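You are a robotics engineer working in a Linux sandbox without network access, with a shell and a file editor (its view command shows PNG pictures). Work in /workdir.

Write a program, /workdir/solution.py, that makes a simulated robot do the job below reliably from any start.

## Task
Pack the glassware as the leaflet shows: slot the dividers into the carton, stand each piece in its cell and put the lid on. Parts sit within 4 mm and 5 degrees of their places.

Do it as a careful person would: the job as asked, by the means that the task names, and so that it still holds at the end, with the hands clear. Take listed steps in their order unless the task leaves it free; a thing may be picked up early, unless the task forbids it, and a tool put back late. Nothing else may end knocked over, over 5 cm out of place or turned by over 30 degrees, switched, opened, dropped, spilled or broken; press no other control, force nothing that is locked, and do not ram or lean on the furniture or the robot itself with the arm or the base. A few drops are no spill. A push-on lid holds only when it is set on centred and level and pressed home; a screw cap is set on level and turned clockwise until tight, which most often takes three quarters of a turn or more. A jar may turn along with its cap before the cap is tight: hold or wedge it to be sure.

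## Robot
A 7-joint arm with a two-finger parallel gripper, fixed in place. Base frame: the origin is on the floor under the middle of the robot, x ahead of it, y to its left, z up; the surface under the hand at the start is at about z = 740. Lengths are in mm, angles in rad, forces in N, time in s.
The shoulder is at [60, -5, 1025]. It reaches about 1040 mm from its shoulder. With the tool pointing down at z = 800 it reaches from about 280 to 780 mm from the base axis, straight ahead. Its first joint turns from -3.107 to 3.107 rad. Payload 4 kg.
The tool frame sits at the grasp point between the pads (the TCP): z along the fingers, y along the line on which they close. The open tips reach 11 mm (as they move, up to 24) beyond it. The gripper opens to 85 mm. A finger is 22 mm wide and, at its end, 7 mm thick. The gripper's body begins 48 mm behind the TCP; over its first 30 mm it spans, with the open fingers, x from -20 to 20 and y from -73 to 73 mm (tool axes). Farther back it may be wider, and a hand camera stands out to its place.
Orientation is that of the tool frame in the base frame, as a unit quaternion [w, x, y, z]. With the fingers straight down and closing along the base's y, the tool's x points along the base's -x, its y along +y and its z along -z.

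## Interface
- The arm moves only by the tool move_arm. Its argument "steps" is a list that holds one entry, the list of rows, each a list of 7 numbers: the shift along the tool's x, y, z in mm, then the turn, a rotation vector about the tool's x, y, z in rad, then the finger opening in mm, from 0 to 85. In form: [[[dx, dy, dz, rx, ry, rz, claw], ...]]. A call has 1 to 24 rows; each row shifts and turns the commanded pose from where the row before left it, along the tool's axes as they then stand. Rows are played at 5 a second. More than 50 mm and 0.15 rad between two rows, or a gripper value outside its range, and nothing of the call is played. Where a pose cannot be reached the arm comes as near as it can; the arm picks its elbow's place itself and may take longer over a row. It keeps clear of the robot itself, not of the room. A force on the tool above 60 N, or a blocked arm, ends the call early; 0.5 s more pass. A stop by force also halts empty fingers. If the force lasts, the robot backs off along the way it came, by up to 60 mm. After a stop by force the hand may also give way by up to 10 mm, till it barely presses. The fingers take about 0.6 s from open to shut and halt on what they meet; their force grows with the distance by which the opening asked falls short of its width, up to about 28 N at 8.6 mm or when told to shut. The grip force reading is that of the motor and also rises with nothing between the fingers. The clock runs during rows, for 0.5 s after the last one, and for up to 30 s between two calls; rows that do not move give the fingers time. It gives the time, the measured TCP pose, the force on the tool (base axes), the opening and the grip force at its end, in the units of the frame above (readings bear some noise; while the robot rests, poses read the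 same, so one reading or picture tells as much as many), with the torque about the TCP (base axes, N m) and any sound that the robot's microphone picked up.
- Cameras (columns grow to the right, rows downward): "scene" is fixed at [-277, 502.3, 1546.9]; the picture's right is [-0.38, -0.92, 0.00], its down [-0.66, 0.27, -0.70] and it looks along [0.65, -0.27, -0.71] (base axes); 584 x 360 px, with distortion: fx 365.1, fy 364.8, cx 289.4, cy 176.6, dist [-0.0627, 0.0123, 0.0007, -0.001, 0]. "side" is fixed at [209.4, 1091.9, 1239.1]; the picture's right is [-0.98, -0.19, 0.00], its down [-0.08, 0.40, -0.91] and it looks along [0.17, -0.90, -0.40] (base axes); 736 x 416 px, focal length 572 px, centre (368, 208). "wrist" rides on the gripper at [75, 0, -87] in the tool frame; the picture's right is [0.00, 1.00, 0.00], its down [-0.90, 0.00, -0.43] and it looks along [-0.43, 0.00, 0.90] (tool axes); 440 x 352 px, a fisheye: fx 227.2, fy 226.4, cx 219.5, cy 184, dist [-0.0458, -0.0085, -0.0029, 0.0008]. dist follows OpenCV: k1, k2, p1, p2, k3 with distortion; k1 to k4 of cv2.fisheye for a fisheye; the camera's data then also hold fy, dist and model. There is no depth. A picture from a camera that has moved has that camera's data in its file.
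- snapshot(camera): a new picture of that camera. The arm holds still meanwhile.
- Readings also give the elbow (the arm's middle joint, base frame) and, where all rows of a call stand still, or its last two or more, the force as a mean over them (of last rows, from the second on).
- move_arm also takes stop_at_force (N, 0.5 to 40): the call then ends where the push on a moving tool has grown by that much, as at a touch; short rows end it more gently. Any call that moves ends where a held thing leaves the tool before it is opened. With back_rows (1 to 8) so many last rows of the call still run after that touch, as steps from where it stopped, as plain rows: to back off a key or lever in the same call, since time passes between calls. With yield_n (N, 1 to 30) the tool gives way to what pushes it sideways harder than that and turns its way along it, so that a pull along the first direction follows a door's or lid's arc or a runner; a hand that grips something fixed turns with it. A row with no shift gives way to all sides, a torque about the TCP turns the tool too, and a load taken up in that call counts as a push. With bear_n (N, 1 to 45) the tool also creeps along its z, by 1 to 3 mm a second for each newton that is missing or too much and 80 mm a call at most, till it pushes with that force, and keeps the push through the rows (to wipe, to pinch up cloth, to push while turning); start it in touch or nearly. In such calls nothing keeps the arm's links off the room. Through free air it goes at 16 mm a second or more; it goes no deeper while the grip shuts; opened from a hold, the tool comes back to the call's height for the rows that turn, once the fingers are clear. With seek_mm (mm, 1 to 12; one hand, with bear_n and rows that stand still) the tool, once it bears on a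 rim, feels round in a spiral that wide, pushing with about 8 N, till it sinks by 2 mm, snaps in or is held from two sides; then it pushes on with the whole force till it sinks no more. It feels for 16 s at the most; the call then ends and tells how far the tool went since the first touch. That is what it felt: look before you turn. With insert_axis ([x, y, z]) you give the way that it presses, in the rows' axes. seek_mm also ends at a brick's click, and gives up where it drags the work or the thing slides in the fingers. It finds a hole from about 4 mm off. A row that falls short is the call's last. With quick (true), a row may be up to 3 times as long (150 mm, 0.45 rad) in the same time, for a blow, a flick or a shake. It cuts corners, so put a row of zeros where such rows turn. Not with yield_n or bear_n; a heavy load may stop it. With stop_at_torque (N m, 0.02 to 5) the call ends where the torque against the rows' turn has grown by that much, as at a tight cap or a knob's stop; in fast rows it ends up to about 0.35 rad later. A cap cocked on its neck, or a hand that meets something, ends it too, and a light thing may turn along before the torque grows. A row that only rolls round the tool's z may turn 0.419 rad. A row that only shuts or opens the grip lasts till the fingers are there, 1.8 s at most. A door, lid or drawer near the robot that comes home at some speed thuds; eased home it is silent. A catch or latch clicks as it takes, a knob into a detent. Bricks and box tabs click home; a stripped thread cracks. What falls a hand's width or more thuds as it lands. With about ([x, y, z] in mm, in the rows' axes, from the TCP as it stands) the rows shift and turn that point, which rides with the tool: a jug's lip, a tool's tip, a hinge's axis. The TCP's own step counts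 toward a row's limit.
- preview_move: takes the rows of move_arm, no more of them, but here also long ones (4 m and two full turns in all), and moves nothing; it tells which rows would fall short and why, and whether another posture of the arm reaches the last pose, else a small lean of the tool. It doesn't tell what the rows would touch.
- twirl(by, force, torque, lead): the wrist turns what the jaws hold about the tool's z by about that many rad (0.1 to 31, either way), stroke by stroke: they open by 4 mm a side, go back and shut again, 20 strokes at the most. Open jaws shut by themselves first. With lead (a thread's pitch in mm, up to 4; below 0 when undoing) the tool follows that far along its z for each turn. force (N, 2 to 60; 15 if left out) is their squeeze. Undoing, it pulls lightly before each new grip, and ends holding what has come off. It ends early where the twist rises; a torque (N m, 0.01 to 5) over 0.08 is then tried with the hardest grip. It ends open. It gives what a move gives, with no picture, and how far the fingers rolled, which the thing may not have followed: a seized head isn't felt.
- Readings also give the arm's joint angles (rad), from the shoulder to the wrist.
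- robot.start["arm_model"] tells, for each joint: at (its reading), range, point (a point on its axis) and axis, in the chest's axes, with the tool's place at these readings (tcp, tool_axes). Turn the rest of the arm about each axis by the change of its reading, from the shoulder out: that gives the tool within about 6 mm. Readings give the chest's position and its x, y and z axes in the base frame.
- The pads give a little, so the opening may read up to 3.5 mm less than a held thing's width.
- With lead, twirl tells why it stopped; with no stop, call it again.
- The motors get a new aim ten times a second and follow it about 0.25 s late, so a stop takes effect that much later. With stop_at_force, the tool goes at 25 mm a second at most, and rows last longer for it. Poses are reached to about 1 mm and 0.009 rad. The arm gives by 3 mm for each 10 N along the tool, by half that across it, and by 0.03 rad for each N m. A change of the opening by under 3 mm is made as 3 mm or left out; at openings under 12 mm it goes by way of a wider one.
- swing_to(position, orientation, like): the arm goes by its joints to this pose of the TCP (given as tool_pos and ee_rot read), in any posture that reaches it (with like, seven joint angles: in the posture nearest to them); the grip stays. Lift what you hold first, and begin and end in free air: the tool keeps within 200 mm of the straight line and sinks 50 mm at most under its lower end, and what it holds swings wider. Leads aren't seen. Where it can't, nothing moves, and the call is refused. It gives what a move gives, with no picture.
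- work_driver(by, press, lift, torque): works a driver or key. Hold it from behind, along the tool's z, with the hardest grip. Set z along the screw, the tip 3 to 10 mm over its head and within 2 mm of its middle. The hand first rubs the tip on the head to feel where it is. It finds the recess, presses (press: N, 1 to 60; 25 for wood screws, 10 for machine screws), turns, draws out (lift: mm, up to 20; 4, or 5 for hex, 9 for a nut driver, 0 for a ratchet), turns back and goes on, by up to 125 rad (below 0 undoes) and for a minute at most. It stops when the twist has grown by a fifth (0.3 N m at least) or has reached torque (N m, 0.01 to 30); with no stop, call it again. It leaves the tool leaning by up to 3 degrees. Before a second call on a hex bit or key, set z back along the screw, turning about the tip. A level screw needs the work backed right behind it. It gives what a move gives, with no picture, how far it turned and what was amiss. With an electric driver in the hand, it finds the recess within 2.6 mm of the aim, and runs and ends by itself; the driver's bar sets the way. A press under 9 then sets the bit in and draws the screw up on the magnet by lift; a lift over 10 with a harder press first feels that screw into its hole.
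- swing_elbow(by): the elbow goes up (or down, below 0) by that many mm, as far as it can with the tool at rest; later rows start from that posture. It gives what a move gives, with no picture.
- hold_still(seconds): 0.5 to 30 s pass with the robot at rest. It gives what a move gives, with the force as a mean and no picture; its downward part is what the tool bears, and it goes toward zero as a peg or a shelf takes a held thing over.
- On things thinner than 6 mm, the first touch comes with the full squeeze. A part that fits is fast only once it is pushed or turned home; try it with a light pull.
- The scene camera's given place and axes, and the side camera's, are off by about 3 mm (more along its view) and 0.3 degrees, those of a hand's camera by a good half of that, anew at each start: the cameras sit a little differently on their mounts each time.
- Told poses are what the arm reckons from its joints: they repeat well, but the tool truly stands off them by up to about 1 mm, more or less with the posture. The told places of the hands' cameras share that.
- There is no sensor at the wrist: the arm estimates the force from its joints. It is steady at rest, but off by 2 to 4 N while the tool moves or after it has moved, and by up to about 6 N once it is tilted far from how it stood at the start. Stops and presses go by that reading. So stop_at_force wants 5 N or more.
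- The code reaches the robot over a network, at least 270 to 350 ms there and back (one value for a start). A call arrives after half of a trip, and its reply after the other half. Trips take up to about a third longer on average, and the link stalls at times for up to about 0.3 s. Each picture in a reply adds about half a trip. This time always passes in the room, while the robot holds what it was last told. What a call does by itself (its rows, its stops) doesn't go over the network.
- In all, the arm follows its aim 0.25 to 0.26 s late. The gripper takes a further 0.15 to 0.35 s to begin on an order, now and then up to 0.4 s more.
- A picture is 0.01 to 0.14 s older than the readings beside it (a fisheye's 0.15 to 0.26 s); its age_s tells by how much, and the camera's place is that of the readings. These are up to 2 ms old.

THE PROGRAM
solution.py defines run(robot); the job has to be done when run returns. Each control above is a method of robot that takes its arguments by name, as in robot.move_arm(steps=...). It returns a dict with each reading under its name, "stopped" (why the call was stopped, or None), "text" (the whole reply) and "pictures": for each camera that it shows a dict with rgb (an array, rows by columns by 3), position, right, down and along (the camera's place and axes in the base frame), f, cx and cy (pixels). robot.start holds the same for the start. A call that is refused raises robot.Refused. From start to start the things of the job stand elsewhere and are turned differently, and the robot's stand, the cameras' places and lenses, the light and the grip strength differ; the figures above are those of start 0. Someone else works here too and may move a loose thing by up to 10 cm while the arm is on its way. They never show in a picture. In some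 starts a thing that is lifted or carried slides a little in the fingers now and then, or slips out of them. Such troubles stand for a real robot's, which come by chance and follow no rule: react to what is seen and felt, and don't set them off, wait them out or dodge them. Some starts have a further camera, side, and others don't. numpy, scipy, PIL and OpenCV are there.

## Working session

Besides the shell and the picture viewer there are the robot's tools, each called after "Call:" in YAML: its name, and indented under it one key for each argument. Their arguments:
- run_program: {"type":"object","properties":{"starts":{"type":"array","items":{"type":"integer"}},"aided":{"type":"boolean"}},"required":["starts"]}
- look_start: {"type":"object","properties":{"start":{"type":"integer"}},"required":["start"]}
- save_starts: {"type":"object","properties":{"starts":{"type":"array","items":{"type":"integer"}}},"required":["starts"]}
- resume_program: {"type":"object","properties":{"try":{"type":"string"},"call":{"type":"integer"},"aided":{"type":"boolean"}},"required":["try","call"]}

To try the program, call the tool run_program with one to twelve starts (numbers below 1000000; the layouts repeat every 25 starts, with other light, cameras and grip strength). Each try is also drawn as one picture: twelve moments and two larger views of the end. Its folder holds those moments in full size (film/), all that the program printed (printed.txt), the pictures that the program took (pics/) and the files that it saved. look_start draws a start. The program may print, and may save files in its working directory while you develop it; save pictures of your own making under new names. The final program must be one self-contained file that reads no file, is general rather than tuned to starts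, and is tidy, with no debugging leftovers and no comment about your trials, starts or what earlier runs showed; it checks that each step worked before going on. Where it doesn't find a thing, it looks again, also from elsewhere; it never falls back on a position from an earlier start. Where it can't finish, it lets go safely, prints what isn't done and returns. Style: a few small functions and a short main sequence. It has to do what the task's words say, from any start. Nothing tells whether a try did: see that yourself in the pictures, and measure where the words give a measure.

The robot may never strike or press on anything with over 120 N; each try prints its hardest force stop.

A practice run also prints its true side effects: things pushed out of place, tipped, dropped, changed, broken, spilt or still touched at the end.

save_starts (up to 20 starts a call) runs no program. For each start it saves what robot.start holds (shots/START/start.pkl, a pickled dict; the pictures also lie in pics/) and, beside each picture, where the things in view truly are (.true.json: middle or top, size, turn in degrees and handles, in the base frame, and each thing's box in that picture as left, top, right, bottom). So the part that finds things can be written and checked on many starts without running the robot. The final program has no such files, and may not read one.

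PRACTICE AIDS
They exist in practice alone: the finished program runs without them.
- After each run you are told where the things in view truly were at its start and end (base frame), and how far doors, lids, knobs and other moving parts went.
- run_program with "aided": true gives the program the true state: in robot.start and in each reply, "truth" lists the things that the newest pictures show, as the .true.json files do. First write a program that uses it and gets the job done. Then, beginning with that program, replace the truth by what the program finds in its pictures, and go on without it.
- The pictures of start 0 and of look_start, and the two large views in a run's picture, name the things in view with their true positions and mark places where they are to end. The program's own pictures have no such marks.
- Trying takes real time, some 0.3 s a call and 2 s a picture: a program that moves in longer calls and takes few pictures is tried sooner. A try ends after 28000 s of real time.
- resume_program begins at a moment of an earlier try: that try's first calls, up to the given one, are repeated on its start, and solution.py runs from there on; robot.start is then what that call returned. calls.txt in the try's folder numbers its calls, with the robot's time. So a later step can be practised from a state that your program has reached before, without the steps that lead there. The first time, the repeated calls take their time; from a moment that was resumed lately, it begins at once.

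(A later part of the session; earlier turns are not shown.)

```bash
cd /workdir; sed -n 860,1230p solution.py
```

```text
                gaps.append(np.maximum(np.hypot(x, y) - radius, abs(z) - PIECE_HEIGHT / 2) - 2 * piece.standing)
        return np.min(gaps)


# ---------------------------------------------------------------- handling the pieces

def side_grasp(lying, slant=0.4, roll=0.0, shift=6.0, depth=12.0, turn=0.0):
    """A grasp from above on a piece that lies in this pose. The plain one lets the hand stand the piece up."""
    up = np.arctan2(lying[2, 1], lying[2, 0])
    return pinch(flat(0, 0, shift, up + roll) @ pose(turn=(0, -np.pi / 2 - slant, 0)) @ flat(0, 0, yaw=turn), depth, 44)


def grasps(piece):
    """Poses of the tool in the piece's frame that hold it, each with a cost.

    A standing piece is held by its top, so that the tips stay over the dividers. A lying piece
    that is hemmed in can also be taken by one end, with the very tips, or with the hand rolled aside.
    """
    if piece.standing:
        for yaw, lean in itertools.product(np.radians(np.arange(0, 360, 15)), (0, 0.1, 0.2, 0.3, 0.45, 0.6)):
            yield pinch(downward((0, 0, PIECE_HEIGHT / 2 - 8.5), yaw, lean), 9 - 11 * np.sin(lean), 44), 10 * lean
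        return
    for slant, roll, by_end, depth, turn in itertools.product(
            (0.7, *np.linspace(0.4, -1, 8)), np.linspace(-0.4, 0.4, 9), (0, 1), (12, 5), (0, np.pi)):
        shift = np.copysign(23, slant - 0.1) if by_end else 6 * (slant > 0.1)
        yield (side_grasp(piece.pose, slant, roll, shift, depth, turn),
               15 * (slant < 0.3 or turn > 0) + 4 * abs(slant) + 8 * abs(roll) + 3 * by_end - 0.7 * depth)


def first_reached(arm, places, held):
    """Of these poses of a held thing, the first one that the arm reaches, also from above."""
    return next((place for place in places if arm.reaches(place @ inv(held), aloft(place @ inv(held)))), None)


def cell_pose(arm, cell, held):
    """The piece's pose in its cell with the fingers toward two corners, or None if the grip does not suit."""
    heading = yaw_of(pose(turn=(np.pi, 0, 0)) @ held)
    places = [cell @ flat(0, 0, yaw=heading + k * np.pi / 4) for k in (1, 3, 5, 7) if held[2, 2] < -0.94]
    return first_reached(arm, sorted(places, key=lambda place: abs(arm.twist(place @ inv(held)))), held)


def rest_pose(bench, piece, held):
    """A pose on a free spot of the tray from which the piece can be taken better: upright if the grip allows."""
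    def upright(spot):
        place = spot @ flat(0, 0, PIECE_HEIGHT / 2)
        return place, place @ inv(held), 18

    def lying(spot):
        place = spot @ pose((0, 0, 21.5), (0, np.pi / 2, 0)) @ flat(0, 0, yaw=np.arctan2(-held[2, 1], held[2, 0]))
        return place, place @ side_grasp(place), 4

    arm, others = bench.arm, [p for p in bench.loose if p is not piece or p.standing]
    spots = [bench.kit @ flat(x, y, TRAY_Z) for x, y in RESTS]
    for way, spot in itertools.product([upright, lying] if held[2, 2] < -0.25 else [lying], spots):
        if all(apart(spot[:3, 3], p.at) > 90 for p in others):
            turns = [way(spot @ flat(0, 0, yaw=yaw)) for yaw in np.radians(np.arange(0, 360, 15))]
            fits = [(arm.strain(tool) + arm.strain(aloft(tool)), place) for place, tool, margin in turns
                    if bench.room(tool, piece, WIDE) > margin and bench.room(place @ inv(held), piece, WIDE) > 1]
            easy = [place for strain, place in sorted(fits, key=lambda fit: fit[0]) if strain < 1.72]
            if (place := first_reached(arm, easy, held)) is not None:
                return place
    return None


def plan_move(bench, piece, cell=None):
    """The roomiest grasp of the piece and the pose to bring it to: its cell if it can be done, else a resting place."""
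    arm, choices = bench.arm, []
    for grasp, cost in grasps(piece):
        room = min(bench.room(piece.pose @ grasp, piece), 12 if piece.standing else 4)
        if room > -1:
            choices.append((cost + 1.5 * abs(arm.twist(piece.pose @ grasp)) - 2 * room - 3 * min(room, 2), grasp))
    goals = [lambda held: cell_pose(arm, cell, held)] if cell is not None and piece.standing else []
    for goal in goals + [lambda held: rest_pose(bench, piece, held)]:
        slants_tried = set()
        for _, grasp in sorted(choices, key=lambda choice: choice[0]):
            slant = tuple(grasp[2, :3].round(2))
            if slant not in slants_tried and first_reached(arm, [piece.pose], inv(grasp)) is not None:
                slants_tried.add(slant)
                if (place := goal(inv(grasp))) is not None:
                    return grasp, place
    return None


def lift_piece(bench, piece):
    """Lifts the held piece; from near the table's edge it first comes inward as far as there is room."""
    arm, inward, beyond = bench.arm, None, -155 - carry(inv(bench.kit), piece.at)[1]
    for step in np.arange(5, beyond, 5) if beyond > 30 else ():
        shift = pose(bench.kit[:3, 1] * step + (0, 0, 16))
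        spaces = [apart(carry(shift, piece.at), p.at) - 20 * (2 - p.standing - piece.standing)
                  for p in bench.loose if p is not piece]
        if min(spaces, default=np.inf) < 54 or bench.room(shift @ arm.aim, piece) < 6:
            break
        inward = shift @ arm.aim
    if inward is not None:
        arm.go(raised(arm.aim, 16), inward, step=10)
        arm.source = raised(inward, -16)
    arm.rise()


def move_piece(bench, piece, grasp, place):
    """Checks from close by that the piece is still there, then takes it and sets it down at the place."""
    arm, kind = bench.arm, piece.kind
    arm.claw = WIDE if bench.room(piece.pose @ grasp, piece, WIDE) > 2 else NARROW
    arm.travel(raised(piece.pose @ grasp, 40 if piece.standing else 55))
    view = arm.look()
    near = fit_piece(view, kind, piece.pose)
    if near.share < 0.45 or norm(near.at - piece.at) > 5:
        raise Trouble(f"the {kind} is not where it was seen")
    if not piece.standing and fit_piece(view, kind, near.pose @ END_FOR_END).share > near.share + 0.12:
        raise Trouble(f"the {kind} lies the other way round")
    arm.go(raised(near.pose @ grasp, 25 if piece.standing else 40), step=10)
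    arm.take(near.pose @ grasp, 44, kind)
    tool = place @ inv(near.pose) @ arm.tool
    lift_piece(bench, piece)
    if piece.standing:
        arm.go(aloft(tool), step=30)
    else:
        arm.travel(aloft(tool))
    arm.check_hold(kind)
    short = arm.lower(raised(tool, -1))
    arm.check_hold(kind)
    if short > 20:
        raise Trouble(f"the {kind} does not go down")
    arm.let_go()
    bench.loose = [p for p in bench.loose if p is not piece] + [Piece(kind, place)]
    arm.go(raised(arm.aim, 60), step=15)


def stands_in(piece, cell):
    return piece.standing and piece.share > 0.45 and apart(piece.at, cell[:3, 3]) < 3


def choose_move(bench, wanted, cell):
    """The move of the wanted piece or, where it has no room, of a neighbour that is in the way."""
    if (plan := plan_move(bench, wanted, cell)) is not None:
        return wanted, *plan
    for piece in sorted((p for p in bench.loose if p is not wanted), key=lambda p: apart(p.at, wanted.at))[:4]:
        if apart(piece.at, wanted.at) < 200 and (plan := plan_move(bench, piece)) is not None:
            return piece, *plan
    raise Trouble(f"the {wanted.kind} cannot be reached")


def pack_piece(bench, kind, x, y):
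    """Brings a piece into its cell, if need be by way of resting places and after moving neighbours away."""
    cell = bench.cell(x, y)
    for _ in range(8):
        piece = bench.find(kind)
        if not stands_in(piece, cell):
            piece, grasp, place = choose_move(bench, piece, cell)
            try:
                move_piece(bench, piece, grasp, place)
            except Trouble:
                mishap = bench.arm.tool[:3, 3]
                bench.arm.put_back()
                bench.look_over(mishap)
                raise
            if apart(place[:3, 3], cell[:3, 3]) > 10:
                continue
            piece = fit_piece(bench.arm.look(), kind, cell)
        if stands_in(piece, cell):
            bench.loose = [p for p in bench.loose if not p.overlaps(piece)]
            bench.packed.append(piece)
            return
    raise Trouble(f"the {kind} does not come to stand in its cell")


# ---------------------------------------------------------------- the lid

def lid_outline(camera):
    """The silhouette of the lid, whose frame has its origin in the middle of the top and x along the handle."""
    parts = []
    for axis, side in itertools.product((0, 1), (1, -1)):
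        out, along = side * np.eye(3)[axis], (LID_HALF[1 - axis] - 8) * np.eye(3)[1 - axis]
        middle = out * LID_HALF[axis] - (0, 0, LID_HEIGHT * (camera @ out > LID_HALF[axis]))
        parts.append(edge(middle - along, middle + along, 24, RISE, -out))
    return np.vstack(parts)


def fit_lid(view, guess, spread=(8, 8, 4, 0.02, 0.02, 0.06), reaches=(12, 8, 6, 4, 2.5, 2)):
    x, share = fit_edges([view], lid_outline, lambda x, view: guess @ pose(x[:3], x[3:]), spread, reaches,
                         lambda view: view.tint["brown"])
    return guess @ pose(x[:3], x[3:]), share


def spot_lid(view, centre):
    """The lid's pose, found by its white handle, and the share of its outline that agrees."""
    yaws, top = np.radians(np.arange(0, 180, 7.5)), TRAY_Z + LID_HEIGHT
    bars = [balanced(beyond < -1, abs(beyond - 9) < 5) for _, beyond in (bar_measures(*HANDLE_HALF, y) for y in yaws)]
    grid = plan_grid(flat(*centre[:2]), 220, 2, top + HANDLE_HEIGHT)
    peaks = figure_peaks(view, np.log(view.rgb[..., 2] + 10), grid, bars, 0.3)
    fits = [fit_lid(view, flat(*point[:2], top, yaws[k])) for point, k in peaks]
    return max(fits, key=lambda fit: fit[1], default=(None, 0))


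def find_lid(bench):
    for x, y in LID_LOOKOUTS:
        point = carry(bench.kit, (x, y, TRAY_Z + LID_HEIGHT))
        lid, share = spot_lid(bench.arm.look_at(point, 230), point)
        if share > 0.8:
            return lid
    raise Trouble("the lid is not to be seen")


def handle_grasp(lean, roll=0.0):
    return pinch(pose((0, 0, HANDLE_HEIGHT - 4), (roll, 0, 0)) @ downward((0, 0, 0), 0, lean), 11, 16)


def reach_lid(arm, lid):
    """The lid's pose either way round, with the lean and the least roll at which the hand reaches its handle."""
    ways = sorted((lid, lid @ flat(0, 0, yaw=np.pi)), key=lambda way: abs(arm.twist(way @ handle_grasp(0))))
    for roll, way, lean in itertools.product((0, 0.1, -0.1, 0.2, -0.2, 0.3, -0.3), ways, (0.35, 0.5, 0.65, 0.8)):
        if first_reached(arm, [way], inv(handle_grasp(lean, roll))) is not None:
            return way, lean, roll
    raise Trouble("the lid is out of reach")


def take_lid(arm, lid):
    """Shuts the fingers on the handle; returns the pose in the tool's frame that the lid takes once it hangs."""
    lid, lean, roll = reach_lid(arm, lid)
    arm.claw = 45.0
    arm.travel(raised(lid @ handle_grasp(lean, roll), 40))
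    near, share = fit_lid(arm.look(), lid, (3, 3, 1, 0.005, 0.005, 0.02), (6, 4, 2.5, 2))
    if share < 0.6 or norm((near - lid)[:3, 3]) > 10:
        raise Trouble("the lid is not where it was seen")
    arm.take(near @ handle_grasp(lean, roll), 16, "lid's handle")
    return inv(handle_grasp(lean))


def clear_rack(bench, number):
    """Slides the lid aside if it leaves the fingers no room at this rack."""
    arm, lid = bench.arm, find_lid(bench)
    rack = carry(inv(lid) @ bench.kit, (*RACKS[number][1:], 0))[:2]
    gap = norm(np.maximum(abs(rack) - LID_HALF, 0))
    if gap < 33:
        take_lid(arm, lid)
        taken = arm.aim
        arm.lower(pose(bench.kit[:3, 1] * (39 - gap)) @ taken, 15)
        arm.let_go()
        arm.go(raised(arm.aim, 25), aloft(taken), step=15)


def fetch_lid(bench):
    """Takes the lid. One that is too far off for a square grip is first set down as near as there is room."""
    arm, lid = bench.arm, find_lid(bench)
    if reach_lid(arm, lid)[2] != 0:
        corners = carry(inv(bench.kit) @ lid, box_points(-np.r_[LID_HALF, 0], np.r_[LID_HALF, 0]))
        shift = pose(bench.kit[:3, :2] @ np.minimum(LID_ROOM - corners.min(0)[:2], 0))
        take_lid(arm, lid)
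        arm.go(raised(arm.source, 45), raised(shift @ arm.source, 45), step=10)
        arm.lower(shift @ arm.source)
        arm.let_go()
        lid = find_lid(bench)
    return take_lid(arm, lid)


def put_lid(bench):
    """Sets the lid on the carton and presses it home."""
    arm, held = bench.arm, fetch_lid(bench)
    ways = [bench.kit @ flat(0, 0, LID_SEAT, yaw) for yaw in (0, np.pi)]
    seat = first_reached(arm, sorted(ways, key=lambda way: abs(arm.twist(way @ inv(held)))), held)
    if seat is None:
        raise Trouble("the carton is out of reach with the lid")
    arm.go(raised(arm.aim, 105), step=15)
    for x, y in ((0, 0), (1.5, 1.5), (-1.5, -1.5), (1.5, -1.5), (-1.5, 1.5)):
        arm.go(raised(seat, 82) @ inv(held), step=20)
        arm.check_hold("lid")
        view = arm.look()
        lid, share = fit_lid(view, view.tool @ held)
        if share < 0.6:
            raise Trouble("the lid has turned in the fingers")
        held = inv(view.tool) @ lid
        arm.go(raised(seat, 72) @ flat(x, y) @ inv(held), step=5)
        short = arm.lower(raised(seat, -2) @ flat(x, y) @ inv(held))
        arm.check_hold("lid")
        if short < 10:
            break
    else:
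        raise Trouble("the lid does not go down")
    arm.lower(raised(arm.aim, -12), 18)
    arm.go(arm.tool)
    arm.let_go()
    arm.rise()
    lid, share = fit_lid(arm.look_at(seat[:3, 3], 130, yaw_of(seat)), seat, reaches=(4, 2.5, 2))
    if share < 0.6 or norm((lid - seat)[:3, 3]) > 5 or norm(turn_of(inv(seat) @ lid)) > 0.06:
        raise Trouble("the lid is not home")


# ---------------------------------------------------------------- the job

def locate_kit(bench):
    bench.kit = calibrate(bench.arm, find_kit(bench.arm))


def place_divider(bench, number):
    if number == len(RACKS) - 1:
        clear_rack(bench, number)
    fit_divider(bench, number)


def view_carton(bench):
    """Views of the carton from both ends, which also renew its place."""
    views = [bench.arm.look_at(carry(bench.kit, (x, 0, RIM_Z)), 150, yaw_of(bench.kit) + yaw)
             for x, yaw in ((-20, 0), (20, np.pi))]
    bench.place_carton(views, len(SLOTS))
    return views


def survey(bench):
    view_carton(bench)
    for x, y in LOOKOUTS[:5]:
        with suppress(Trouble):
            bench.look_over(carry(bench.kit, (x, y, 0)))


def check_cells(bench):
    """Looks that every piece still stands in its cell, and packs anew what does not."""
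    views = view_carton(bench)
    for kind, x, y in CELLS:
        cell = bench.cell(x, y)
        if not any(stands_in(fit_piece(view, kind, cell), cell) for view in views):
            bench.packed = [p for p in bench.packed if apart(p.at, cell[:3, 3]) > 20]
            bench.look_over(cell[:3, 3])
            pack_piece(bench, kind, x, y)


def attempt(bench, name, step, *args, tries=6):
    """Does a step and tells whether it worked; after a trouble it puts back what it holds and begins anew."""
    for _ in range(tries):
        try:
            step(bench, *args)
            return True
        except (Trouble, bench.arm.robot.Refused) as trouble:
            print(f"Trouble with {name}: {trouble}.")
            bench.arm.put_back()
    return False


def run(robot):
    bench = Bench(Arm(robot))
    steps = [("finding the carton", locate_kit),
             *((f"divider {k + 1}", place_divider, k) for k in range(len(SLOTS))),
             ("finding the pieces", survey),
             *((f"{cell[0]} {k % 4 + 1}", pack_piece, *cell) for k, cell in enumerate(CELLS)),
             ("checking the cells", check_cells),
             ("the lid", put_lid)]
    for done, step in enumerate(steps):
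        if not attempt(bench, *step):
            print("Not done:", ", ".join(name for name, *_ in steps[done:]))
            return
    print("The glassware is packed and the lid is on.")
```

Call:
run_program:
  starts: [9001,9003,9005,9007,9009,9011,9013,9015,9017,9019,9021,9023]
  aided: false

```text
start 9001: the program ran to its end; ended at 833 s after 395 calls; force stops 0; side effects: none; picture: runs/033_start9001/film.png
truly, at the start (base frame, mm): long divider strip middle [370.0, 330.0, 782.0], turned 0.0 degrees; long divider strip middle [370.0, 370.0, 782.0], turned 0.0 degrees; short divider strip middle [655.0, 320.0, 782.0], turned 0.0 degrees; short divider strip middle [655.0, 355.0, 782.0], turned 0.0 degrees; short divider strip middle [655.0, 390.0, 782.0], turned 0.0 degrees; small beaker middle [168.0, 310.0, 792.0], turned 118.0 degrees; small beaker middle [175.0, 425.0, 792.0], turned 0.0 degrees; small beaker middle [175.0, 505.0, 792.0], turned 0.0 degrees; small beaker middle [175.0, 585.0, 792.0], turned 0.0 degrees; cordial glass middle [-67.0, 594.0, 792.0], turned -159.0 degrees; cordial glass middle [95.0, 425.0, 792.0], turned 0.0 degrees; cordial glass middle [95.0, 505.0, 792.0], turned 0.0 degrees; cordial glass middle [100.0, 611.0, 792.0], turned 27.0 degrees; spice jar middle [-32.0, 309.0, 792.0], turned -130.0 degrees; spice jar middle [15.0, 425.0, 792.0], turned 0.0 degrees; spice jar middle [15.0, 505.0, 792.0], turned 0.0 degrees
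truly, at the end (base frame, mm): long divider strip middle [371.0, 491.0, 786.0], turned 0.0 degrees; long divider strip middle [371.0, 548.0, 786.0], turned 0.0 degrees; short divider strip middle [371.0, 519.0, 786.0], turned 90.0 degrees; short divider strip middle [314.0, 520.0, 786.0], turned 90.0 degrees; short divider strip middle [428.0, 520.0, 786.0], turned 90.0 degrees; small beaker middle [287.0, 465.0, 796.0], turned 88.0 degrees; small beaker middle [287.0, 578.0, 796.0], turned -30.0 degrees; small beaker middle [457.0, 577.0, 796.0], turned -30.0 degrees; small beaker middle [457.0, 463.0, 796.0], turned -30.0 degrees; cordial glass middle [342.0, 463.0, 796.0], turned 141.0 degrees; cordial glass middle [342.0, 577.0, 796.0], turned 0.0 degrees; cordial glass middle [400.0, 577.0, 796.0], turned 0.0 degrees; cordial glass middle [399.0, 463.0, 796.0], turned -51.0 degrees; spice jar middle [285.0, 519.0, 796.0], turned 110.0 degrees; spice jar middle [342.0, 519.0, 796.0], turned -90.0 degrees; spice jar middle [399.0, 519.0, 796.0], turned -90.0 degrees
The glassware is packed and the lid is on.

start 9003: the program ran to its end; ended at 1026 s after 467 calls; force stops 0; side effects: none; picture: runs/033_start9003/film.png
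truly, at the start (base frame, mm): long divider strip middle [530.0, 78.0, 782.0], turned -45.0 degrees; long divider strip middle [559.0, 106.0, 782.0], turned -45.0 degrees; short divider strip middle [725.0, -131.0, 782.0], turned -45.0 degrees; short divider strip middle [750.0, -106.0, 782.0], turned -45.0 degrees; short divider strip middle [774.0, -81.0, 782.0], turned -45.0 degrees; small beaker middle [425.0, 220.0, 792.0], turned 63.0 degrees; small beaker middle [460.0, 283.0, 792.0], turned -45.0 degrees; small beaker middle [507.0, 343.0, 792.0], turned -91.0 degrees; small beaker middle [573.0, 396.0, 792.0], turned -45.0 degrees; cordial glass middle [233.0, 344.0, 792.0], turned -103.0 degrees; cordial glass middle [403.0, 339.0, 792.0], turned -45.0 degrees; cordial glass middle [344.0, 407.0, 792.0], turned -136.0 degrees; cordial glass middle [516.0, 453.0, 792.0], turned -45.0 degrees; spice jar middle [239.0, 503.0, 762.0], turned -132.0 degrees; spice jar middle [594.0, 553.0, 762.0], turned 135.0 degrees; spice jar middle [448.0, 429.0, 792.0], turned -158.0 degrees
truly, at the end (base frame, mm): long divider strip middle [645.0, 193.0, 786.0], turned -45.0 degrees; long divider strip middle [686.0, 233.0, 786.0], turned -45.0 degrees; short divider strip middle [666.0, 214.0, 786.0], turned 45.0 degrees; short divider strip middle [625.0, 253.0, 786.0], turned 45.0 degrees; short divider strip middle [706.0, 173.0, 786.0], turned 45.0 degrees; small beaker middle [565.0, 234.0, 796.0], turned 33.0 degrees; small beaker middle [647.0, 314.0, 796.0], turned -75.0 degrees; small beaker middle [766.0, 193.0, 796.0], turned -137.0 degrees; small beaker middle [686.0, 113.0, 796.0], turned -90.0 degrees; cordial glass middle [604.0, 193.0, 796.0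], turned -163.0 degrees; cordial glass middle [644.0, 151.0, 796.0], turned -45.0 degrees; cordial glass middle [685.0, 273.0, 796.0], turned 164.0 degrees; cordial glass middle [724.0, 233.0, 796.0], turned -45.0 degrees; spice jar middle [603.0, 274.0, 796.0], turned -119.0 degrees; spice jar middle [644.0, 234.0, 796.0], turned -179.0 degrees; spice jar middle [724.0, 152.0, 796.0], turned 156.0 degrees
Trouble with glass 2: a move ended early (stopped in row 5: the held thing left the tool; the commanded pose is now the measured one).
Trouble with the lid: a move ended early (stopped in row 5: the held thing left the tool; the commanded pose is now the measured one).
The glassware is packed and the lid is on.

start 9005: the program ran to its end; ended at 967 s after 463 calls; force stops 0; side effects: none; picture: runs/033_start9005/film.png
truly, at the start (base frame, mm): long divider strip middle [460.0, 148.0, 782.0], turned -45.0 degrees; long divider strip middle [488.0, 177.0, 782.0], turned -45.0 degrees; short divider strip middle [654.0, -60.0, 782.0], turned -45.0 degrees; short divider strip middle [679.0, -35.0, 782.0], turned -45.0 degrees; short divider strip middle [704.0, -11.0, 782.0], turned -45.0 degrees; small beaker middle [332.0, 297.0, 792.0], turned -45.0 degrees; small beaker middle [389.0, 354.0, 792.0], turned -45.0 degrees; small beaker middle [473.0, 402.0, 792.0], turned -47.0 degrees; small beaker middle [502.0, 467.0, 792.0], turned -45.0 degrees; cordial glass middle [287.0, 346.0, 792.0], turned -59.0 degrees; cordial glass middle [332.0, 410.0, 792.0], turned -45.0 degrees; cordial glass middle [390.0, 485.0, 792.0], turned -15.0 degrees; cordial glass middle [445.0, 523.0, 792.0], turned -45.0 degrees; spice jar middle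 [155.0, 424.0, 792.0], turned 136.0 degrees; spice jar middle [289.0, 469.0, 792.0], turned -157.0 degrees; spice jar middle [332.0, 523.0, 792.0], turned -45.0 degrees
truly, at the end (base frame, mm): long divider strip middle [575.0, 263.0, 786.0], turned -45.0 degrees; long divider strip middle [615.0, 303.0, 786.0], turned -45.0 degrees; short divider strip middle [595.0, 282.0, 786.0], turned 45.0 degrees; short divider strip middle [554.0, 323.0, 786.0], turned 45.0 degrees; short divider strip middle [635.0, 243.0, 786.0], turned 45.0 degrees; small beaker middle [494.0, 303.0, 796.0], turned -90.0 degrees; small beaker middle [575.0, 384.0, 796.0], turned -90.0 degrees; small beaker middle [696.0, 263.0, 796.0], turned -137.0 degrees; small beaker middle [617.0, 182.0, 796.0], turned -90.0 degrees; cordial glass middle [535.0, 264.0, 796.0], turned -150.0 degrees; cordial glass middle [615.0, 343.0, 796.0], turned -135.0 degrees; cordial glass middle [575.0, 223.0, 796.0], turned -75.0 degrees; cordial glass middle [656.0, 303.0, 796.0], turned -45.0 degrees; spice jar middle [534.0, 344.0, 796.0], turned 61.0 degrees; spice jar middle [655.0, 223.0, 796.0], turned 113.0 degrees; spice jar middle [575.0, 304.0, 796.0], turned -108.0 degrees
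Trouble with divider 1: the divider is not down in its grooves.
Trouble with divider 5: a move ended early (stopped in row 6: the held thing left the tool; the commanded pose is now the measured one).
Trouble with jar 1: the jar is not where it was seen.
Trouble with glass 4: a move ended early (stopped in row 4: the held thing left the tool; the commanded pose is now the measured one).
The glassware is packed and the lid is on.

start 9007: the program ran to its end; ended at 1003 s after 477 calls; force stops 0; side effects: none; picture: runs/033_start9007/film.png
truly, at the start (base frame, mm): long divider strip middle [330.0, -220.0, 782.0], turned -90.0 degrees; long divider strip middle [370.0, -220.0, 782.0], turned -90.0 degrees; short divider strip middle [320.0, -505.0, 782.0], turned -90.0 degrees; short divider strip middle [355.0, -505.0, 782.0], turned -90.0 degrees; short divider strip middle [390.0, -505.0, 782.0], turned -90.0 degrees; small beaker middle [345.0, -25.0, 792.0], turned -90.0 degrees; small beaker middle [407.0, -28.0, 792.0], turned 169.0 degrees; small beaker middle [505.0, -25.0, 792.0], turned -90.0 degrees; small beaker middle [585.0, -25.0, 792.0], turned -90.0 degrees; cordial glass middle [339.0, 217.0, 792.0], turned 9.0 degrees; cordial glass middle [425.0, 55.0, 792.0], turned -90.0 degrees; cordial glass middle [539.0, 57.0, 792.0], turned 69.0 degrees; cordial glass middle [719.0, 58.0, 762.0], turned 89.0 degrees; spice jar middle [351.0, 100.0, 792.0], turned 96.0 degrees; spice jar middle [425.0, 135.0, 792.0], turned -90.0 degrees; spice jar middle [505.0, 159.0, 792.0], turned 102.0 degrees
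truly, at the end (base frame, mm): long divider strip middle [492.0, -220.0, 786.0], turned -90.0 degrees; long divider strip middle [549.0, -220.0, 786.0], turned -90.0 degrees; short divider strip middle [521.0, -220.0, 786.0], turned 0.0 degrees; short divider strip middle [521.0, -163.0, 786.0], turned 0.0 degrees; short divider strip middle [521.0, -277.0, 786.0], turned 0.0 degrees; small beaker middle [577.0, -135.0, 796.0], turned -135.0 degrees; small beaker middle [463.0, -306.0, 796.0], turned 125.0 degrees; small beaker middle [579.0, -306.0, 796.0], turned -135.0 degrees; small beaker middle [463.0, -135.0, 796.0], turned -103.0 degrees; cordial glass middle [577.0, -191.0, 796.0], turned -80.0 degrees; cordial glass middle [463.0, -250.0, 796.0], turned -165.0 degrees; cordial glass middle [577.0, -248.0, 796.0], turned 9.0 degrees; cordial glass middle [463.0, -191.0, 796.0], turned -170.0 degrees; spice jar middle [519.0, -304.0, 796.0], turned 36.0 degrees; spice jar middle [520.0, -248.0, 796.0], turned -180.0 degrees; spice jar middle [519.0, -190.0, 796.0], turned 32.0 degrees
Trouble with jar 3: a move ended early (stopped in row 5: the held thing left the tool; the commanded pose is now the measured one).
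Trouble with beaker 2: a move ended early (stopped in row 1: the held thing left the tool; the commanded pose is now the measured one).
The glassware is packed and the lid is on.

start 9009: the program ran to its end; ended at 811 s after 394 calls; force stops 0; side effects: none; picture: runs/033_start9009/film.png
truly, at the start (base frame, mm): long divider strip middle [389.0, 148.0, 782.0], turned -45.0 degrees; long divider strip middle [417.0, 177.0, 782.0], turned -45.0 degrees; short divider strip middle [583.0, -60.0, 782.0], turned -45.0 degrees; short divider strip middle [608.0, -35.0, 782.0], turned -45.0 degrees; short divider strip middle [633.0, -11.0, 782.0], turned -45.0 degrees; small beaker middle [262.0, 297.0, 792.0], turned -45.0 degrees; small beaker middle [318.0, 354.0, 792.0], turned -45.0 degrees; small beaker middle [378.0, 387.0, 792.0], turned 113.0 degrees; small beaker middle [431.0, 467.0, 792.0], turned -45.0 degrees; cordial glass middle [205.0, 354.0, 792.0], turned -45.0 degrees; cordial glass middle [262.0, 410.0, 792.0], turned -45.0 degrees; cordial glass middle [318.0, 467.0, 792.0], turned -45.0 degrees; cordial glass middle [385.0, 520.0, 792.0], turned 149.0 degrees; spice jar middle [138.0, 383.0, 792.0], turned -173.0 degrees; spice jar middle [205.0, 467.0, 792.0], turned -45.0 degrees; spice jar middle [273.0, 530.0, 792.0], turned -107.0 degrees
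truly, at the end (base frame, mm): long divider strip middle [504.0, 264.0, 786.0], turned -45.0 degrees; long divider strip middle [544.0, 305.0, 786.0], turned -45.0 degrees; short divider strip middle [524.0, 285.0, 786.0], turned 45.0 degrees; short divider strip middle [483.0, 325.0, 786.0], turned 45.0 degrees; short divider strip middle [564.0, 244.0, 786.0], turned 45.0 degrees; small beaker middle [423.0, 305.0, 796.0], turned -105.0 degrees; small beaker middle [503.0, 385.0, 796.0], turned -105.0 degrees; small beaker middle [625.0, 264.0, 796.0], turned 68.0 degrees; small beaker middle [544.0, 185.0, 796.0], turned -90.0 degrees; cordial glass middle [463.0, 264.0, 796.0], turned -135.0 degrees; cordial glass middle [544.0, 345.0, 796.0], turned -135.0 degrees; cordial glass middle [503.0, 224.0, 796.0], turned -105.0 degrees; cordial glass middle [583.0, 305.0, 796.0], turned 59.0 degrees; spice jar middle [462.0, 345.0, 796.0], turned 67.0 degrees; spice jar middle [503.0, 305.0, 796.0], turned -135.0 degrees; spice jar middle [583.0, 224.0, 796.0], turned 178.0 degrees
The glassware is packed and the lid is on.

start 9011: the program ran to its end; ended at 929 s after 434 calls; force stops 0; side effects: none; picture: runs/033_start9011/film.png
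truly, at the start (base frame, mm): long divider strip middle [460.0, 219.0, 782.0], turned -45.0 degrees; long divider strip middle [488.0, 247.0, 782.0], turned -45.0 degrees; short divider strip middle [654.0, 11.0, 782.0], turned -45.0 degrees; short divider strip middle [679.0, 35.0, 782.0], turned -45.0 degrees; short divider strip middle [704.0, 60.0, 782.0], turned -45.0 degrees; small beaker middle [335.0, 389.0, 792.0], turned -43.0 degrees; small beaker middle [389.0, 424.0, 792.0], turned -45.0 degrees; small beaker middle [445.0, 481.0, 792.0], turned -45.0 degrees; small beaker middle [515.0, 537.0, 792.0], turned 83.0 degrees; cordial glass middle [119.0, 609.0, 762.0], turned 50.0 degrees; cordial glass middle [332.0, 481.0, 792.0], turned -45.0 degrees; cordial glass middle [389.0, 537.0, 792.0], turned -45.0 degrees; cordial glass middle [443.0, 613.0, 792.0], turned 105.0 degrees; spice jar middle [153.0, 501.0, 792.0], turned -66.0 degrees; spice jar middle [276.0, 537.0, 792.0], turned -45.0 degrees; spice jar middle [330.0, 612.0, 792.0], turned 132.0 degrees
truly, at the end (base frame, mm): long divider strip middle [575.0, 333.0, 786.0], turned -45.0 degrees; long divider strip middle [615.0, 373.0, 786.0], turned -45.0 degrees; short divider strip middle [596.0, 353.0, 786.0], turned 45.0 degrees; short divider strip middle [554.0, 393.0, 786.0], turned 45.0 degrees; short divider strip middle [636.0, 313.0, 786.0], turned 45.0 degrees; small beaker middle [495.0, 375.0, 796.0], turned -105.0 degrees; small beaker middle [575.0, 453.0, 796.0], turned -90.0 degrees; small beaker middle [697.0, 333.0, 796.0], turned -90.0 degrees; small beaker middle [616.0, 251.0, 796.0], turned 38.0 degrees; cordial glass middle [535.0, 331.0, 796.0], turned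 52.0 degrees; cordial glass middle [575.0, 293.0, 796.0], turned -135.0 degrees; cordial glass middle [655.0, 373.0, 796.0], turned -135.0 degrees; cordial glass middle [614.0, 413.0, 796.0], turned 45.0 degrees; spice jar middle [574.0, 373.0, 796.0], turned -141.0 degrees; spice jar middle [655.0, 292.0, 796.0], turned -135.0 degrees; spice jar middle [613.0, 333.0, 796.0], turned 72.0 degrees
The glassware is packed and the lid is on.

start 9013: the program ran to its end; ended at 1065 s after 479 calls; force stops 0; side effects: none; picture: runs/033_start9013/film.png
truly, at the start (base frame, mm): long divider strip middle [530.0, 7.0, 782.0], turned -45.0 degrees; long divider strip middle [559.0, 35.0, 782.0], turned -45.0 degrees; short divider strip middle [725.0, -202.0, 782.0], turned -45.0 degrees; short divider strip middle [750.0, -177.0, 782.0], turned -45.0 degrees; short divider strip middle [774.0, -152.0, 782.0], turned -45.0 degrees; small beaker middle [420.0, 134.0, 792.0], turned -133.0 degrees; small beaker middle [473.0, 200.0, 792.0], turned -153.0 degrees; small beaker middle [516.0, 269.0, 792.0], turned -45.0 degrees; small beaker middle [573.0, 325.0, 792.0], turned -45.0 degrees; cordial glass middle [231.0, 311.0, 792.0], turned -167.0 degrees; cordial glass middle [411.0, 255.0, 792.0], turned 59.0 degrees; cordial glass middle [460.0, 325.0, 792.0], turned -45.0 degrees; cordial glass middle [539.0, 385.0, 792.0], turned -150.0 degrees; spice jar middle [314.0, 508.0, 762.0], turned -133.0 degrees; spice jar middle [346.0, 325.0, 792.0], turned -45.0 degrees; spice jar middle [411.0, 361.0, 792.0], turned 140.0 degrees
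truly, at the end (base frame, mm): long divider strip middle [646.0, 121.0, 786.0], turned -45.0 degrees; long divider strip middle [686.0, 162.0, 786.0], turned -45.0 degrees; short divider strip middle [626.0, 182.0, 786.0], turned 45.0 degrees; short divider strip middle [707.0, 102.0, 786.0], turned 45.0 degrees; small beaker middle [565.0, 162.0, 796.0], turned -147.0 degrees; small beaker middle [686.0, 42.0, 796.0], turned 178.0 degrees; small beaker middle [767.0, 121.0, 796.0], turned -75.0 degrees; small beaker middle [646.0, 243.0, 796.0], turned -75.0 degrees; cordial glass middle [605.0, 122.0, 796.0], turned 133.0 degrees; cordial glass middle [686.0, 202.0, 796.0], turned 60.0 degrees; cordial glass middle [646.0, 82.0, 796.0], turned -45.0 degrees; cordial glass middle [726.0, 162.0, 796.0], turned 120.0 degrees; spice jar middle [604.0, 202.0, 796.0], turned 99.0 degrees; spice jar middle [685.0, 122.0, 796.0], turned -95.0 degrees; spice jar middle [724.0, 80.0, 796.0], turned 154.0 degrees; spice jar middle [645.0, 162.0, 796.0], turned -171.0 degrees
Trouble with divider 5: the lid is not where it was seen.
Trouble with jar 3: the jar does not go down.
The glassware is packed and the lid is on.

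start 9015: the program ran to its end; ended at 961 s after 440 calls; force stops 0; side effects: none; picture: runs/033_start9015/film.png
truly, at the start (base frame, mm): long divider strip middle [330.0, -170.0, 782.0], turned -90.0 degrees; long divider strip middle [370.0, -170.0, 782.0], turned -90.0 degrees; short divider strip middle [320.0, -455.0, 782.0], turned -90.0 degrees; short divider strip middle [355.0, -455.0, 782.0], turned -90.0 degrees; short divider strip middle [390.0, -455.0, 782.0], turned -90.0 degrees; small beaker middle [345.0, 25.0, 792.0], turned -90.0 degrees; small beaker middle [431.0, 2.0, 792.0], turned -128.0 degrees; small beaker middle [512.0, 34.0, 792.0], turned 121.0 degrees; small beaker middle [603.0, 36.0, 792.0], turned 171.0 degrees; cordial glass middle [387.0, 336.0, 762.0], turned 177.0 degrees; cordial glass middle [425.0, 105.0, 792.0], turned -90.0 degrees; cordial glass middle [505.0, 105.0, 792.0], turned -90.0 degrees; cordial glass middle [585.0, 105.0, 792.0], turned -90.0 degrees; spice jar middle [452.0, 252.0, 792.0], turned 82.0 degrees; spice jar middle [425.0, 185.0, 792.0], turned -90.0 degrees; spice jar middle [534.0, 199.0, 792.0], turned 53.0 degrees
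truly, at the end (base frame, mm): long divider strip middle [492.0, -171.0, 786.0], turned -90.0 degrees; long divider strip middle [549.0, -171.0, 786.0], turned -90.0 degrees; short divider strip middle [521.0, -171.0, 786.0], turned 0.0 degrees; short divider strip middle [521.0, -114.0, 786.0], turned 0.0 degrees; short divider strip middle [522.0, -228.0, 786.0], turned 0.0 degrees; small beaker middle [464.0, -86.0, 796.0], turned -128.0 degrees; small beaker middle [578.0, -257.0, 796.0], turned -174.0 degrees; small beaker middle [464.0, -256.0, 796.0], turned 81.0 degrees; small beaker middle [577.0, -85.0, 796.0], turned 126.0 degrees; cordial glass middle [465.0, -143.0, 796.0], turned 142.0 degrees; cordial glass middle [579.0, -142.0, 796.0], turned -150.0 degrees; cordial glass middle [578.0, -199.0, 796.0], turned -90.0 degrees; cordial glass middle [464.0, -199.0, 796.0], turned 165.0 degrees; spice jar middle [521.0, -141.0, 796.0], turned 8.0 degrees; spice jar middle [522.0, -255.0, 796.0], turned -180.0 degrees; spice jar middle [521.0, -198.0, 796.0], turned -21.0 degrees
The glassware is packed and the lid is on.

start 9017: the program ran to its end; ended at 961 s after 450 calls; force stops 0; side effects: none; picture: runs/033_start9017/film.png
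truly, at the start (base frame, mm): long divider strip middle [495.0, 42.0, 782.0], turned -45.0 degrees; long divider strip middle [523.0, 71.0, 782.0], turned -45.0 degrees; short divider strip middle [689.0, -166.0, 782.0], turned -45.0 degrees; short divider strip middle [714.0, -141.0, 782.0], turned -45.0 degrees; short divider strip middle [739.0, -117.0, 782.0], turned -45.0 degrees; small beaker middle [368.0, 191.0, 792.0], turned -45.0 degrees; small beaker middle [414.0, 255.0, 792.0], turned 58.0 degrees; small beaker middle [481.0, 304.0, 792.0], turned -45.0 degrees; small beaker middle [553.0, 389.0, 792.0], turned -41.0 degrees; cordial glass middle [262.0, 415.0, 792.0], turned 38.0 degrees; cordial glass middle [474.0, 621.0, 762.0], turned -39.0 degrees; cordial glass middle [424.0, 361.0, 792.0], turned -45.0 degrees; cordial glass middle [497.0, 453.0, 792.0], turned -4.0 degrees; spice jar middle [286.0, 212.0, 792.0], turned 123.0 degrees; spice jar middle [311.0, 361.0, 792.0], turned -45.0 degrees; spice jar middle [368.0, 417.0, 792.0], turned -45.0 degrees
truly, at the end (base frame, mm): long divider strip middle [610.0, 157.0, 786.0], turned -45.0 degrees; long divider strip middle [650.0, 197.0, 786.0], turned -45.0 degrees; short divider strip middle [630.0, 177.0, 786.0], turned 45.0 degrees; short divider strip middle [589.0, 217.0, 786.0], turned 45.0 degrees; short divider strip middle [670.0, 137.0, 786.0], turned 45.0 degrees; small beaker middle [530.0, 198.0, 796.0], turned -75.0 degrees; small beaker middle [610.0, 277.0, 796.0], turned 28.0 degrees; small beaker middle [731.0, 157.0, 796.0], turned -75.0 degrees; small beaker middle [651.0, 76.0, 796.0], turned -86.0 degrees; cordial glass middle [650.0, 237.0, 796.0], turned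 -22.0 degrees; cordial glass middle [569.0, 158.0, 796.0], turned 24.0 degrees; cordial glass middle [691.0, 197.0, 796.0], turned -45.0 degrees; cordial glass middle [609.0, 117.0, 796.0], turned -79.0 degrees; spice jar middle [689.0, 117.0, 796.0], turned 104.0 degrees; spice jar middle [569.0, 238.0, 796.0], turned -135.0 degrees; spice jar middle [649.0, 157.0, 796.0], turned -135.0 degrees
Trouble with jar 1: the jar is not where it was seen.
The glassware is packed and the lid is on.

start 9019: the program ran to its end; ended at 957 s after 446 calls; force stops 0; side effects: none; picture: runs/033_start9019/film.png
truly, at the start (base frame, mm): long divider strip middle [424.0, 113.0, 782.0], turned -45.0 degrees; long divider strip middle [453.0, 141.0, 782.0], turned -45.0 degrees; short divider strip middle [619.0, -95.0, 782.0], turned -45.0 degrees; short divider strip middle [643.0, -71.0, 782.0], turned -45.0 degrees; short divider strip middle [668.0, -46.0, 782.0], turned -45.0 degrees; small beaker middle [274.0, 249.0, 792.0], turned 113.0 degrees; small beaker middle [354.0, 318.0, 792.0], turned -45.0 degrees; small beaker middle [410.0, 375.0, 792.0], turned -45.0 degrees; small beaker middle [481.0, 403.0, 792.0], turned -138.0 degrees; cordial glass middle [104.0, 524.0, 762.0], turned 40.0 degrees; cordial glass middle [297.0, 375.0, 792.0], turned -45.0 degrees; cordial glass middle [343.0, 428.0, 792.0], turned -5.0 degrees; cordial glass middle [430.0, 665.0, 762.0], turned 134.0 degrees; spice jar middle [163.0, 363.0, 792.0], turned 37.0 degrees; spice jar middle [228.0, 435.0, 792.0], turned -176.0 degrees; spice jar middle [297.0, 488.0, 792.0], turned -45.0 degrees
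truly, at the end (base frame, mm): long divider strip middle [538.0, 227.0, 786.0], turned -45.0 degrees; long divider strip middle [578.0, 268.0, 786.0], turned -45.0 degrees; short divider strip middle [558.0, 248.0, 786.0], turned 45.0 degrees; short divider strip middle [517.0, 288.0, 786.0], turned 45.0 degrees; short divider strip middle [598.0, 207.0, 786.0], turned 45.0 degrees; small beaker middle [457.0, 268.0, 796.0], turned 69.0 degrees; small beaker middle [579.0, 147.0, 796.0], turned -90.0 degrees; small beaker middle [659.0, 227.0, 796.0], turned -105.0 degrees; small beaker middle [539.0, 347.0, 796.0], turned 179.0 degrees; cordial glass middle [498.0, 227.0, 796.0], turned -38.0 degrees; cordial glass middle [539.0, 187.0, 796.0], turned -135.0 degrees; cordial glass middle [618.0, 267.0, 796.0], turned -95.0 degrees; cordial glass middle [577.0, 309.0, 796.0], turned -135.0 degrees; spice jar middle [497.0, 308.0, 796.0], turned -43.0 degrees; spice jar middle [538.0, 268.0, 796.0], turned 109.0 degrees; spice jar middle [618.0, 187.0, 796.0], turned -135.0 degrees
Trouble with beaker 1: the beaker is not where it was seen.
The glassware is packed and the lid is on.

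start 9021: the program ran to its end; ended at 796 s after 382 calls; force stops 0; side effects: none; picture: runs/033_start9021/film.png
truly, at the start (base frame, mm): long divider strip middle [330.0, -370.0, 782.0], turned -90.0 degrees; long divider strip middle [370.0, -370.0, 782.0], turned -90.0 degrees; short divider strip middle [320.0, -655.0, 782.0], turned -90.0 degrees; short divider strip middle [355.0, -655.0, 782.0], turned -90.0 degrees; short divider strip middle [390.0, -655.0, 782.0], turned -90.0 degrees; small beaker middle [345.0, -175.0, 792.0], turned -90.0 degrees; small beaker middle [425.0, -175.0, 792.0], turned -90.0 degrees; small beaker middle [505.0, -175.0, 792.0], turned -90.0 degrees; small beaker middle [585.0, -175.0, 792.0], turned -90.0 degrees; cordial glass middle [317.0, -90.0, 792.0], turned -88.0 degrees; cordial glass middle [425.0, -95.0, 792.0], turned -90.0 degrees; cordial glass middle [492.0, -106.0, 792.0], turned 177.0 degrees; cordial glass middle [588.0, -83.0, 792.0], turned 90.0 degrees; spice jar middle [297.0, 68.0, 792.0], turned -171.0 degrees; spice jar middle [427.0, -26.0, 792.0], turned 125.0 degrees; spice jar middle [505.0, -15.0, 792.0], turned -90.0 degrees
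truly, at the end (base frame, mm): long divider strip middle [493.0, -370.0, 786.0], turned -90.0 degrees; long divider strip middle [550.0, -370.0, 786.0], turned -90.0 degrees; short divider strip middle [522.0, -370.0, 786.0], turned 0.0 degrees; short divider strip middle [521.0, -313.0, 786.0], turned 0.0 degrees; short divider strip middle [522.0, -427.0, 786.0], turned 0.0 degrees; small beaker middle [465.0, -285.0, 796.0], turned -105.0 degrees; small beaker middle [578.0, -286.0, 796.0], turned -105.0 degrees; small beaker middle [578.0, -455.0, 796.0], turned -120.0 degrees; small beaker middle [465.0, -455.0, 796.0], turned -120.0 degrees; cordial glass middle [464.0, -341.0, 796.0], turned -119.0 degrees; cordial glass middle [464.0, -398.0, 796.0], turned -90.0 degrees; cordial glass middle [578.0, -399.0, 796.0], turned 177.0 degrees; cordial glass middle [578.0, -342.0, 796.0], turned 60.0 degrees; spice jar middle [520.0, -283.0, 796.0], turned 129.0 degrees; spice jar middle [521.0, -398.0, 796.0], turned 35.0 degrees; spice jar middle [520.0, -455.0, 796.0], turned -135.0 degrees
The glassware is packed and the lid is on.

start 9023: the program ran to its end; ended at 999 s after 461 calls; force stops 0; side effects: none; picture: runs/033_start9023/film.png
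truly, at the start (base frame, mm): long divider strip middle [530.0, 78.0, 782.0], turned -45.0 degrees; long divider strip middle [559.0, 106.0, 782.0], turned -45.0 degrees; short divider strip middle [725.0, -131.0, 782.0], turned -45.0 degrees; short divider strip middle [750.0, -106.0, 782.0], turned -45.0 degrees; short divider strip middle [774.0, -81.0, 782.0], turned -45.0 degrees; small beaker middle [419.0, 197.0, 792.0], turned 13.0 degrees; small beaker middle [460.0, 283.0, 792.0], turned -45.0 degrees; small beaker middle [516.0, 339.0, 792.0], turned -45.0 degrees; small beaker middle [573.0, 396.0, 792.0], turned -45.0 degrees; cordial glass middle [276.0, 557.0, 761.0], turned -144.0 degrees; cordial glass middle [344.0, 387.0, 792.0], turned -10.0 degrees; cordial glass middle [442.0, 391.0, 792.0], turned -39.0 degrees; cordial glass middle [591.0, 568.0, 762.0], turned 135.0 degrees; spice jar middle [340.0, 615.0, 762.0], turned 46.0 degrees; spice jar middle [506.0, 443.0, 792.0], turned -152.0 degrees; spice jar middle [403.0, 453.0, 792.0], turned -45.0 degrees
truly, at the end (base frame, mm): long divider strip middle [644.0, 192.0, 786.0], turned -45.0 degrees; long divider strip middle [684.0, 232.0, 786.0], turned -45.0 degrees; short divider strip middle [664.0, 213.0, 786.0], turned 45.0 degrees; short divider strip middle [624.0, 253.0, 786.0], turned 45.0 degrees; short divider strip middle [704.0, 172.0, 786.0], turned 45.0 degrees; small beaker middle [564.0, 233.0, 796.0], turned -17.0 degrees; small beaker middle [645.0, 314.0, 796.0], turned -75.0 degrees; small beaker middle [765.0, 192.0, 796.0], turned -75.0 degrees; small beaker middle [685.0, 112.0, 796.0], turned -90.0 degrees; cordial glass middle [602.0, 193.0, 796.0],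 turned 101.0 degrees; cordial glass middle [644.0, 152.0, 796.0], turned -70.0 degrees; cordial glass middle [725.0, 233.0, 796.0], turned -100.0 degrees; cordial glass middle [684.0, 273.0, 796.0], turned -136.0 degrees; spice jar middle [603.0, 274.0, 796.0], turned -30.0 degrees; spice jar middle [723.0, 151.0, 796.0], turned -167.0 degrees; spice jar middle [683.0, 193.0, 796.0], turned -120.0 degrees
The glassware is packed and the lid is on.
```

```bash
cd /workdir; cp solution.py good_033.py; rm -rf src_033; cp -r src src_033; cat t70.py; echo ------; cat t71.py; echo ------; tail -3 ends.txt; ls runs/033_start9001
```

```text
import numpy as np,sys
from lib import CELLS
E={'beaker':[],'glass':[],'jar':[]}
for l in open('ends.txt'):
    P=[np.array(p.split(),float) for p in l.split('|')]; n,yaw=P[0][:2]; S=P[0][2:].reshape(-1,2); c=S.mean(0)
    a=np.radians(yaw); R=np.array([[np.cos(a),-np.sin(a)],[np.sin(a),np.cos(a)]]); w=0
    for k,p in zip(E,P[1:]):
        for q in (p.reshape(-1,2)-c)@R:
            e=min((q-(x,y) for kk,x,y in CELLS if kk==k),key=np.linalg.norm); E[k].append(e); w=max(w,np.linalg.norm(e))
    print(int(n),round(w,1),end='; ')
for k,e in E.items():
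    e=np.array(e); print('\n',k,len(e),e.mean(0).round(2),e.std(0).round(2),np.linalg.norm(e,axis=1).max().round(1),end='')
------
exec(open('/workdir/dv.py').read().split("\nif __name__")[0])
def view(f):
    j=json.load(open(f[:-3]+'json')); p={k:(np.array(v) if isinstance(v,list) else v) for k,v in j.items()}; p['rgb']=cv2.imread(f)[:,:,::-1].copy(); return View(p)
ims=[]
for l in open('ends.txt'):
    P=np.array(l.split('|')[0].split(),float); n=int(P[0]); 
    if not sys.argv[1]<=str(n)<=sys.argv[2]: continue
    K=flat(*P[2:].reshape(-1,2).mean(0),0,np.radians(P[1])); d=glob.glob(f'runs/*_start{n}')[-1]
    F=sorted(glob.glob(d+'/pics/*_wrist.png'),key=lambda f:int(f.split('/')[-1].split('_')[0]))
    V=[view(f) for f in F[-10:]]
    xx,s0=fit_edges([view(f) for f in F[2:7]],carton_outline,lambda x,v:v.pose@inv(pose(x[4:7],x[7:]))@inv(v.pose)@K@flat(*x[:4]),(10,10,.5,.05,3,3,3,.005,.005,.005),(8,6,4,2.5,2,2))
    for v in V: v.pose=v.pose@pose(xx[4:7],xx[7:])
    C=[v for v in V if apart(v.pose[:3,3],K[:3,3])<90 and fit_carton([v],K,5)[1]>.4][-2:]
    K2=fit_carton(C,K,5)[0]; out=[]
    for kind,x,y in CELLS:
        c=K2@flat(x,y,796); ps=[p for v in C for p in [fit_piece(v,kind,c)] if p.share>.45]
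        out.append(apart(np.mean([p.at for p in ps],0),c[:3,3]) if ps else np.nan)
    seat=K2@flat(0,0,LID_SEAT); lid,s=fit_lid(V[-1],seat,reaches=(6,4,2.5,2)); e=inv(seat)@lid
    print(n,'cal',round(s0,2),xx[4:7].round(1),'jars',np.round(out[:4],1),'all max',np.round(np.max(out),1),'lid',round(s,2),e[:3,3].round(1),np.degrees(norm(turn_of(e))).round(1))
    im=C[-1].cam['rgb'][20:300,70:370,::-1].copy(); cv2.putText(im,str(n),(3,14),0,.5,(0,255,255),1); ims.append(im)
m.mont(ims,'v/a.png',4,1)
------
5018 -90 492 -221 549 -221 520 -221 520 -164 521 -278 | 464 -136 463 -307 578 -307 578 -136 | 464 -192 464 -250 577 -248 578 -192 | 520 -192 519 -306 520 -249
5022 -45 574 264 614 304 595 284 554 324 635 244 | 494 304 616 183 697 263 575 385 | 615 344 575 223 656 304 534 264 | 533 343 573 304 655 224
5024 -90 493 -221 550 -221 522 -221 521 -164 521 -278 | 464 -136 578 -136 578 -306 464 -306 | 464 -193 463 -250 577 -250 577 -192 | 519 -135 520 -248 519 -306
calls.txt
film
film.png
pics
printed.txt
solution.py
```

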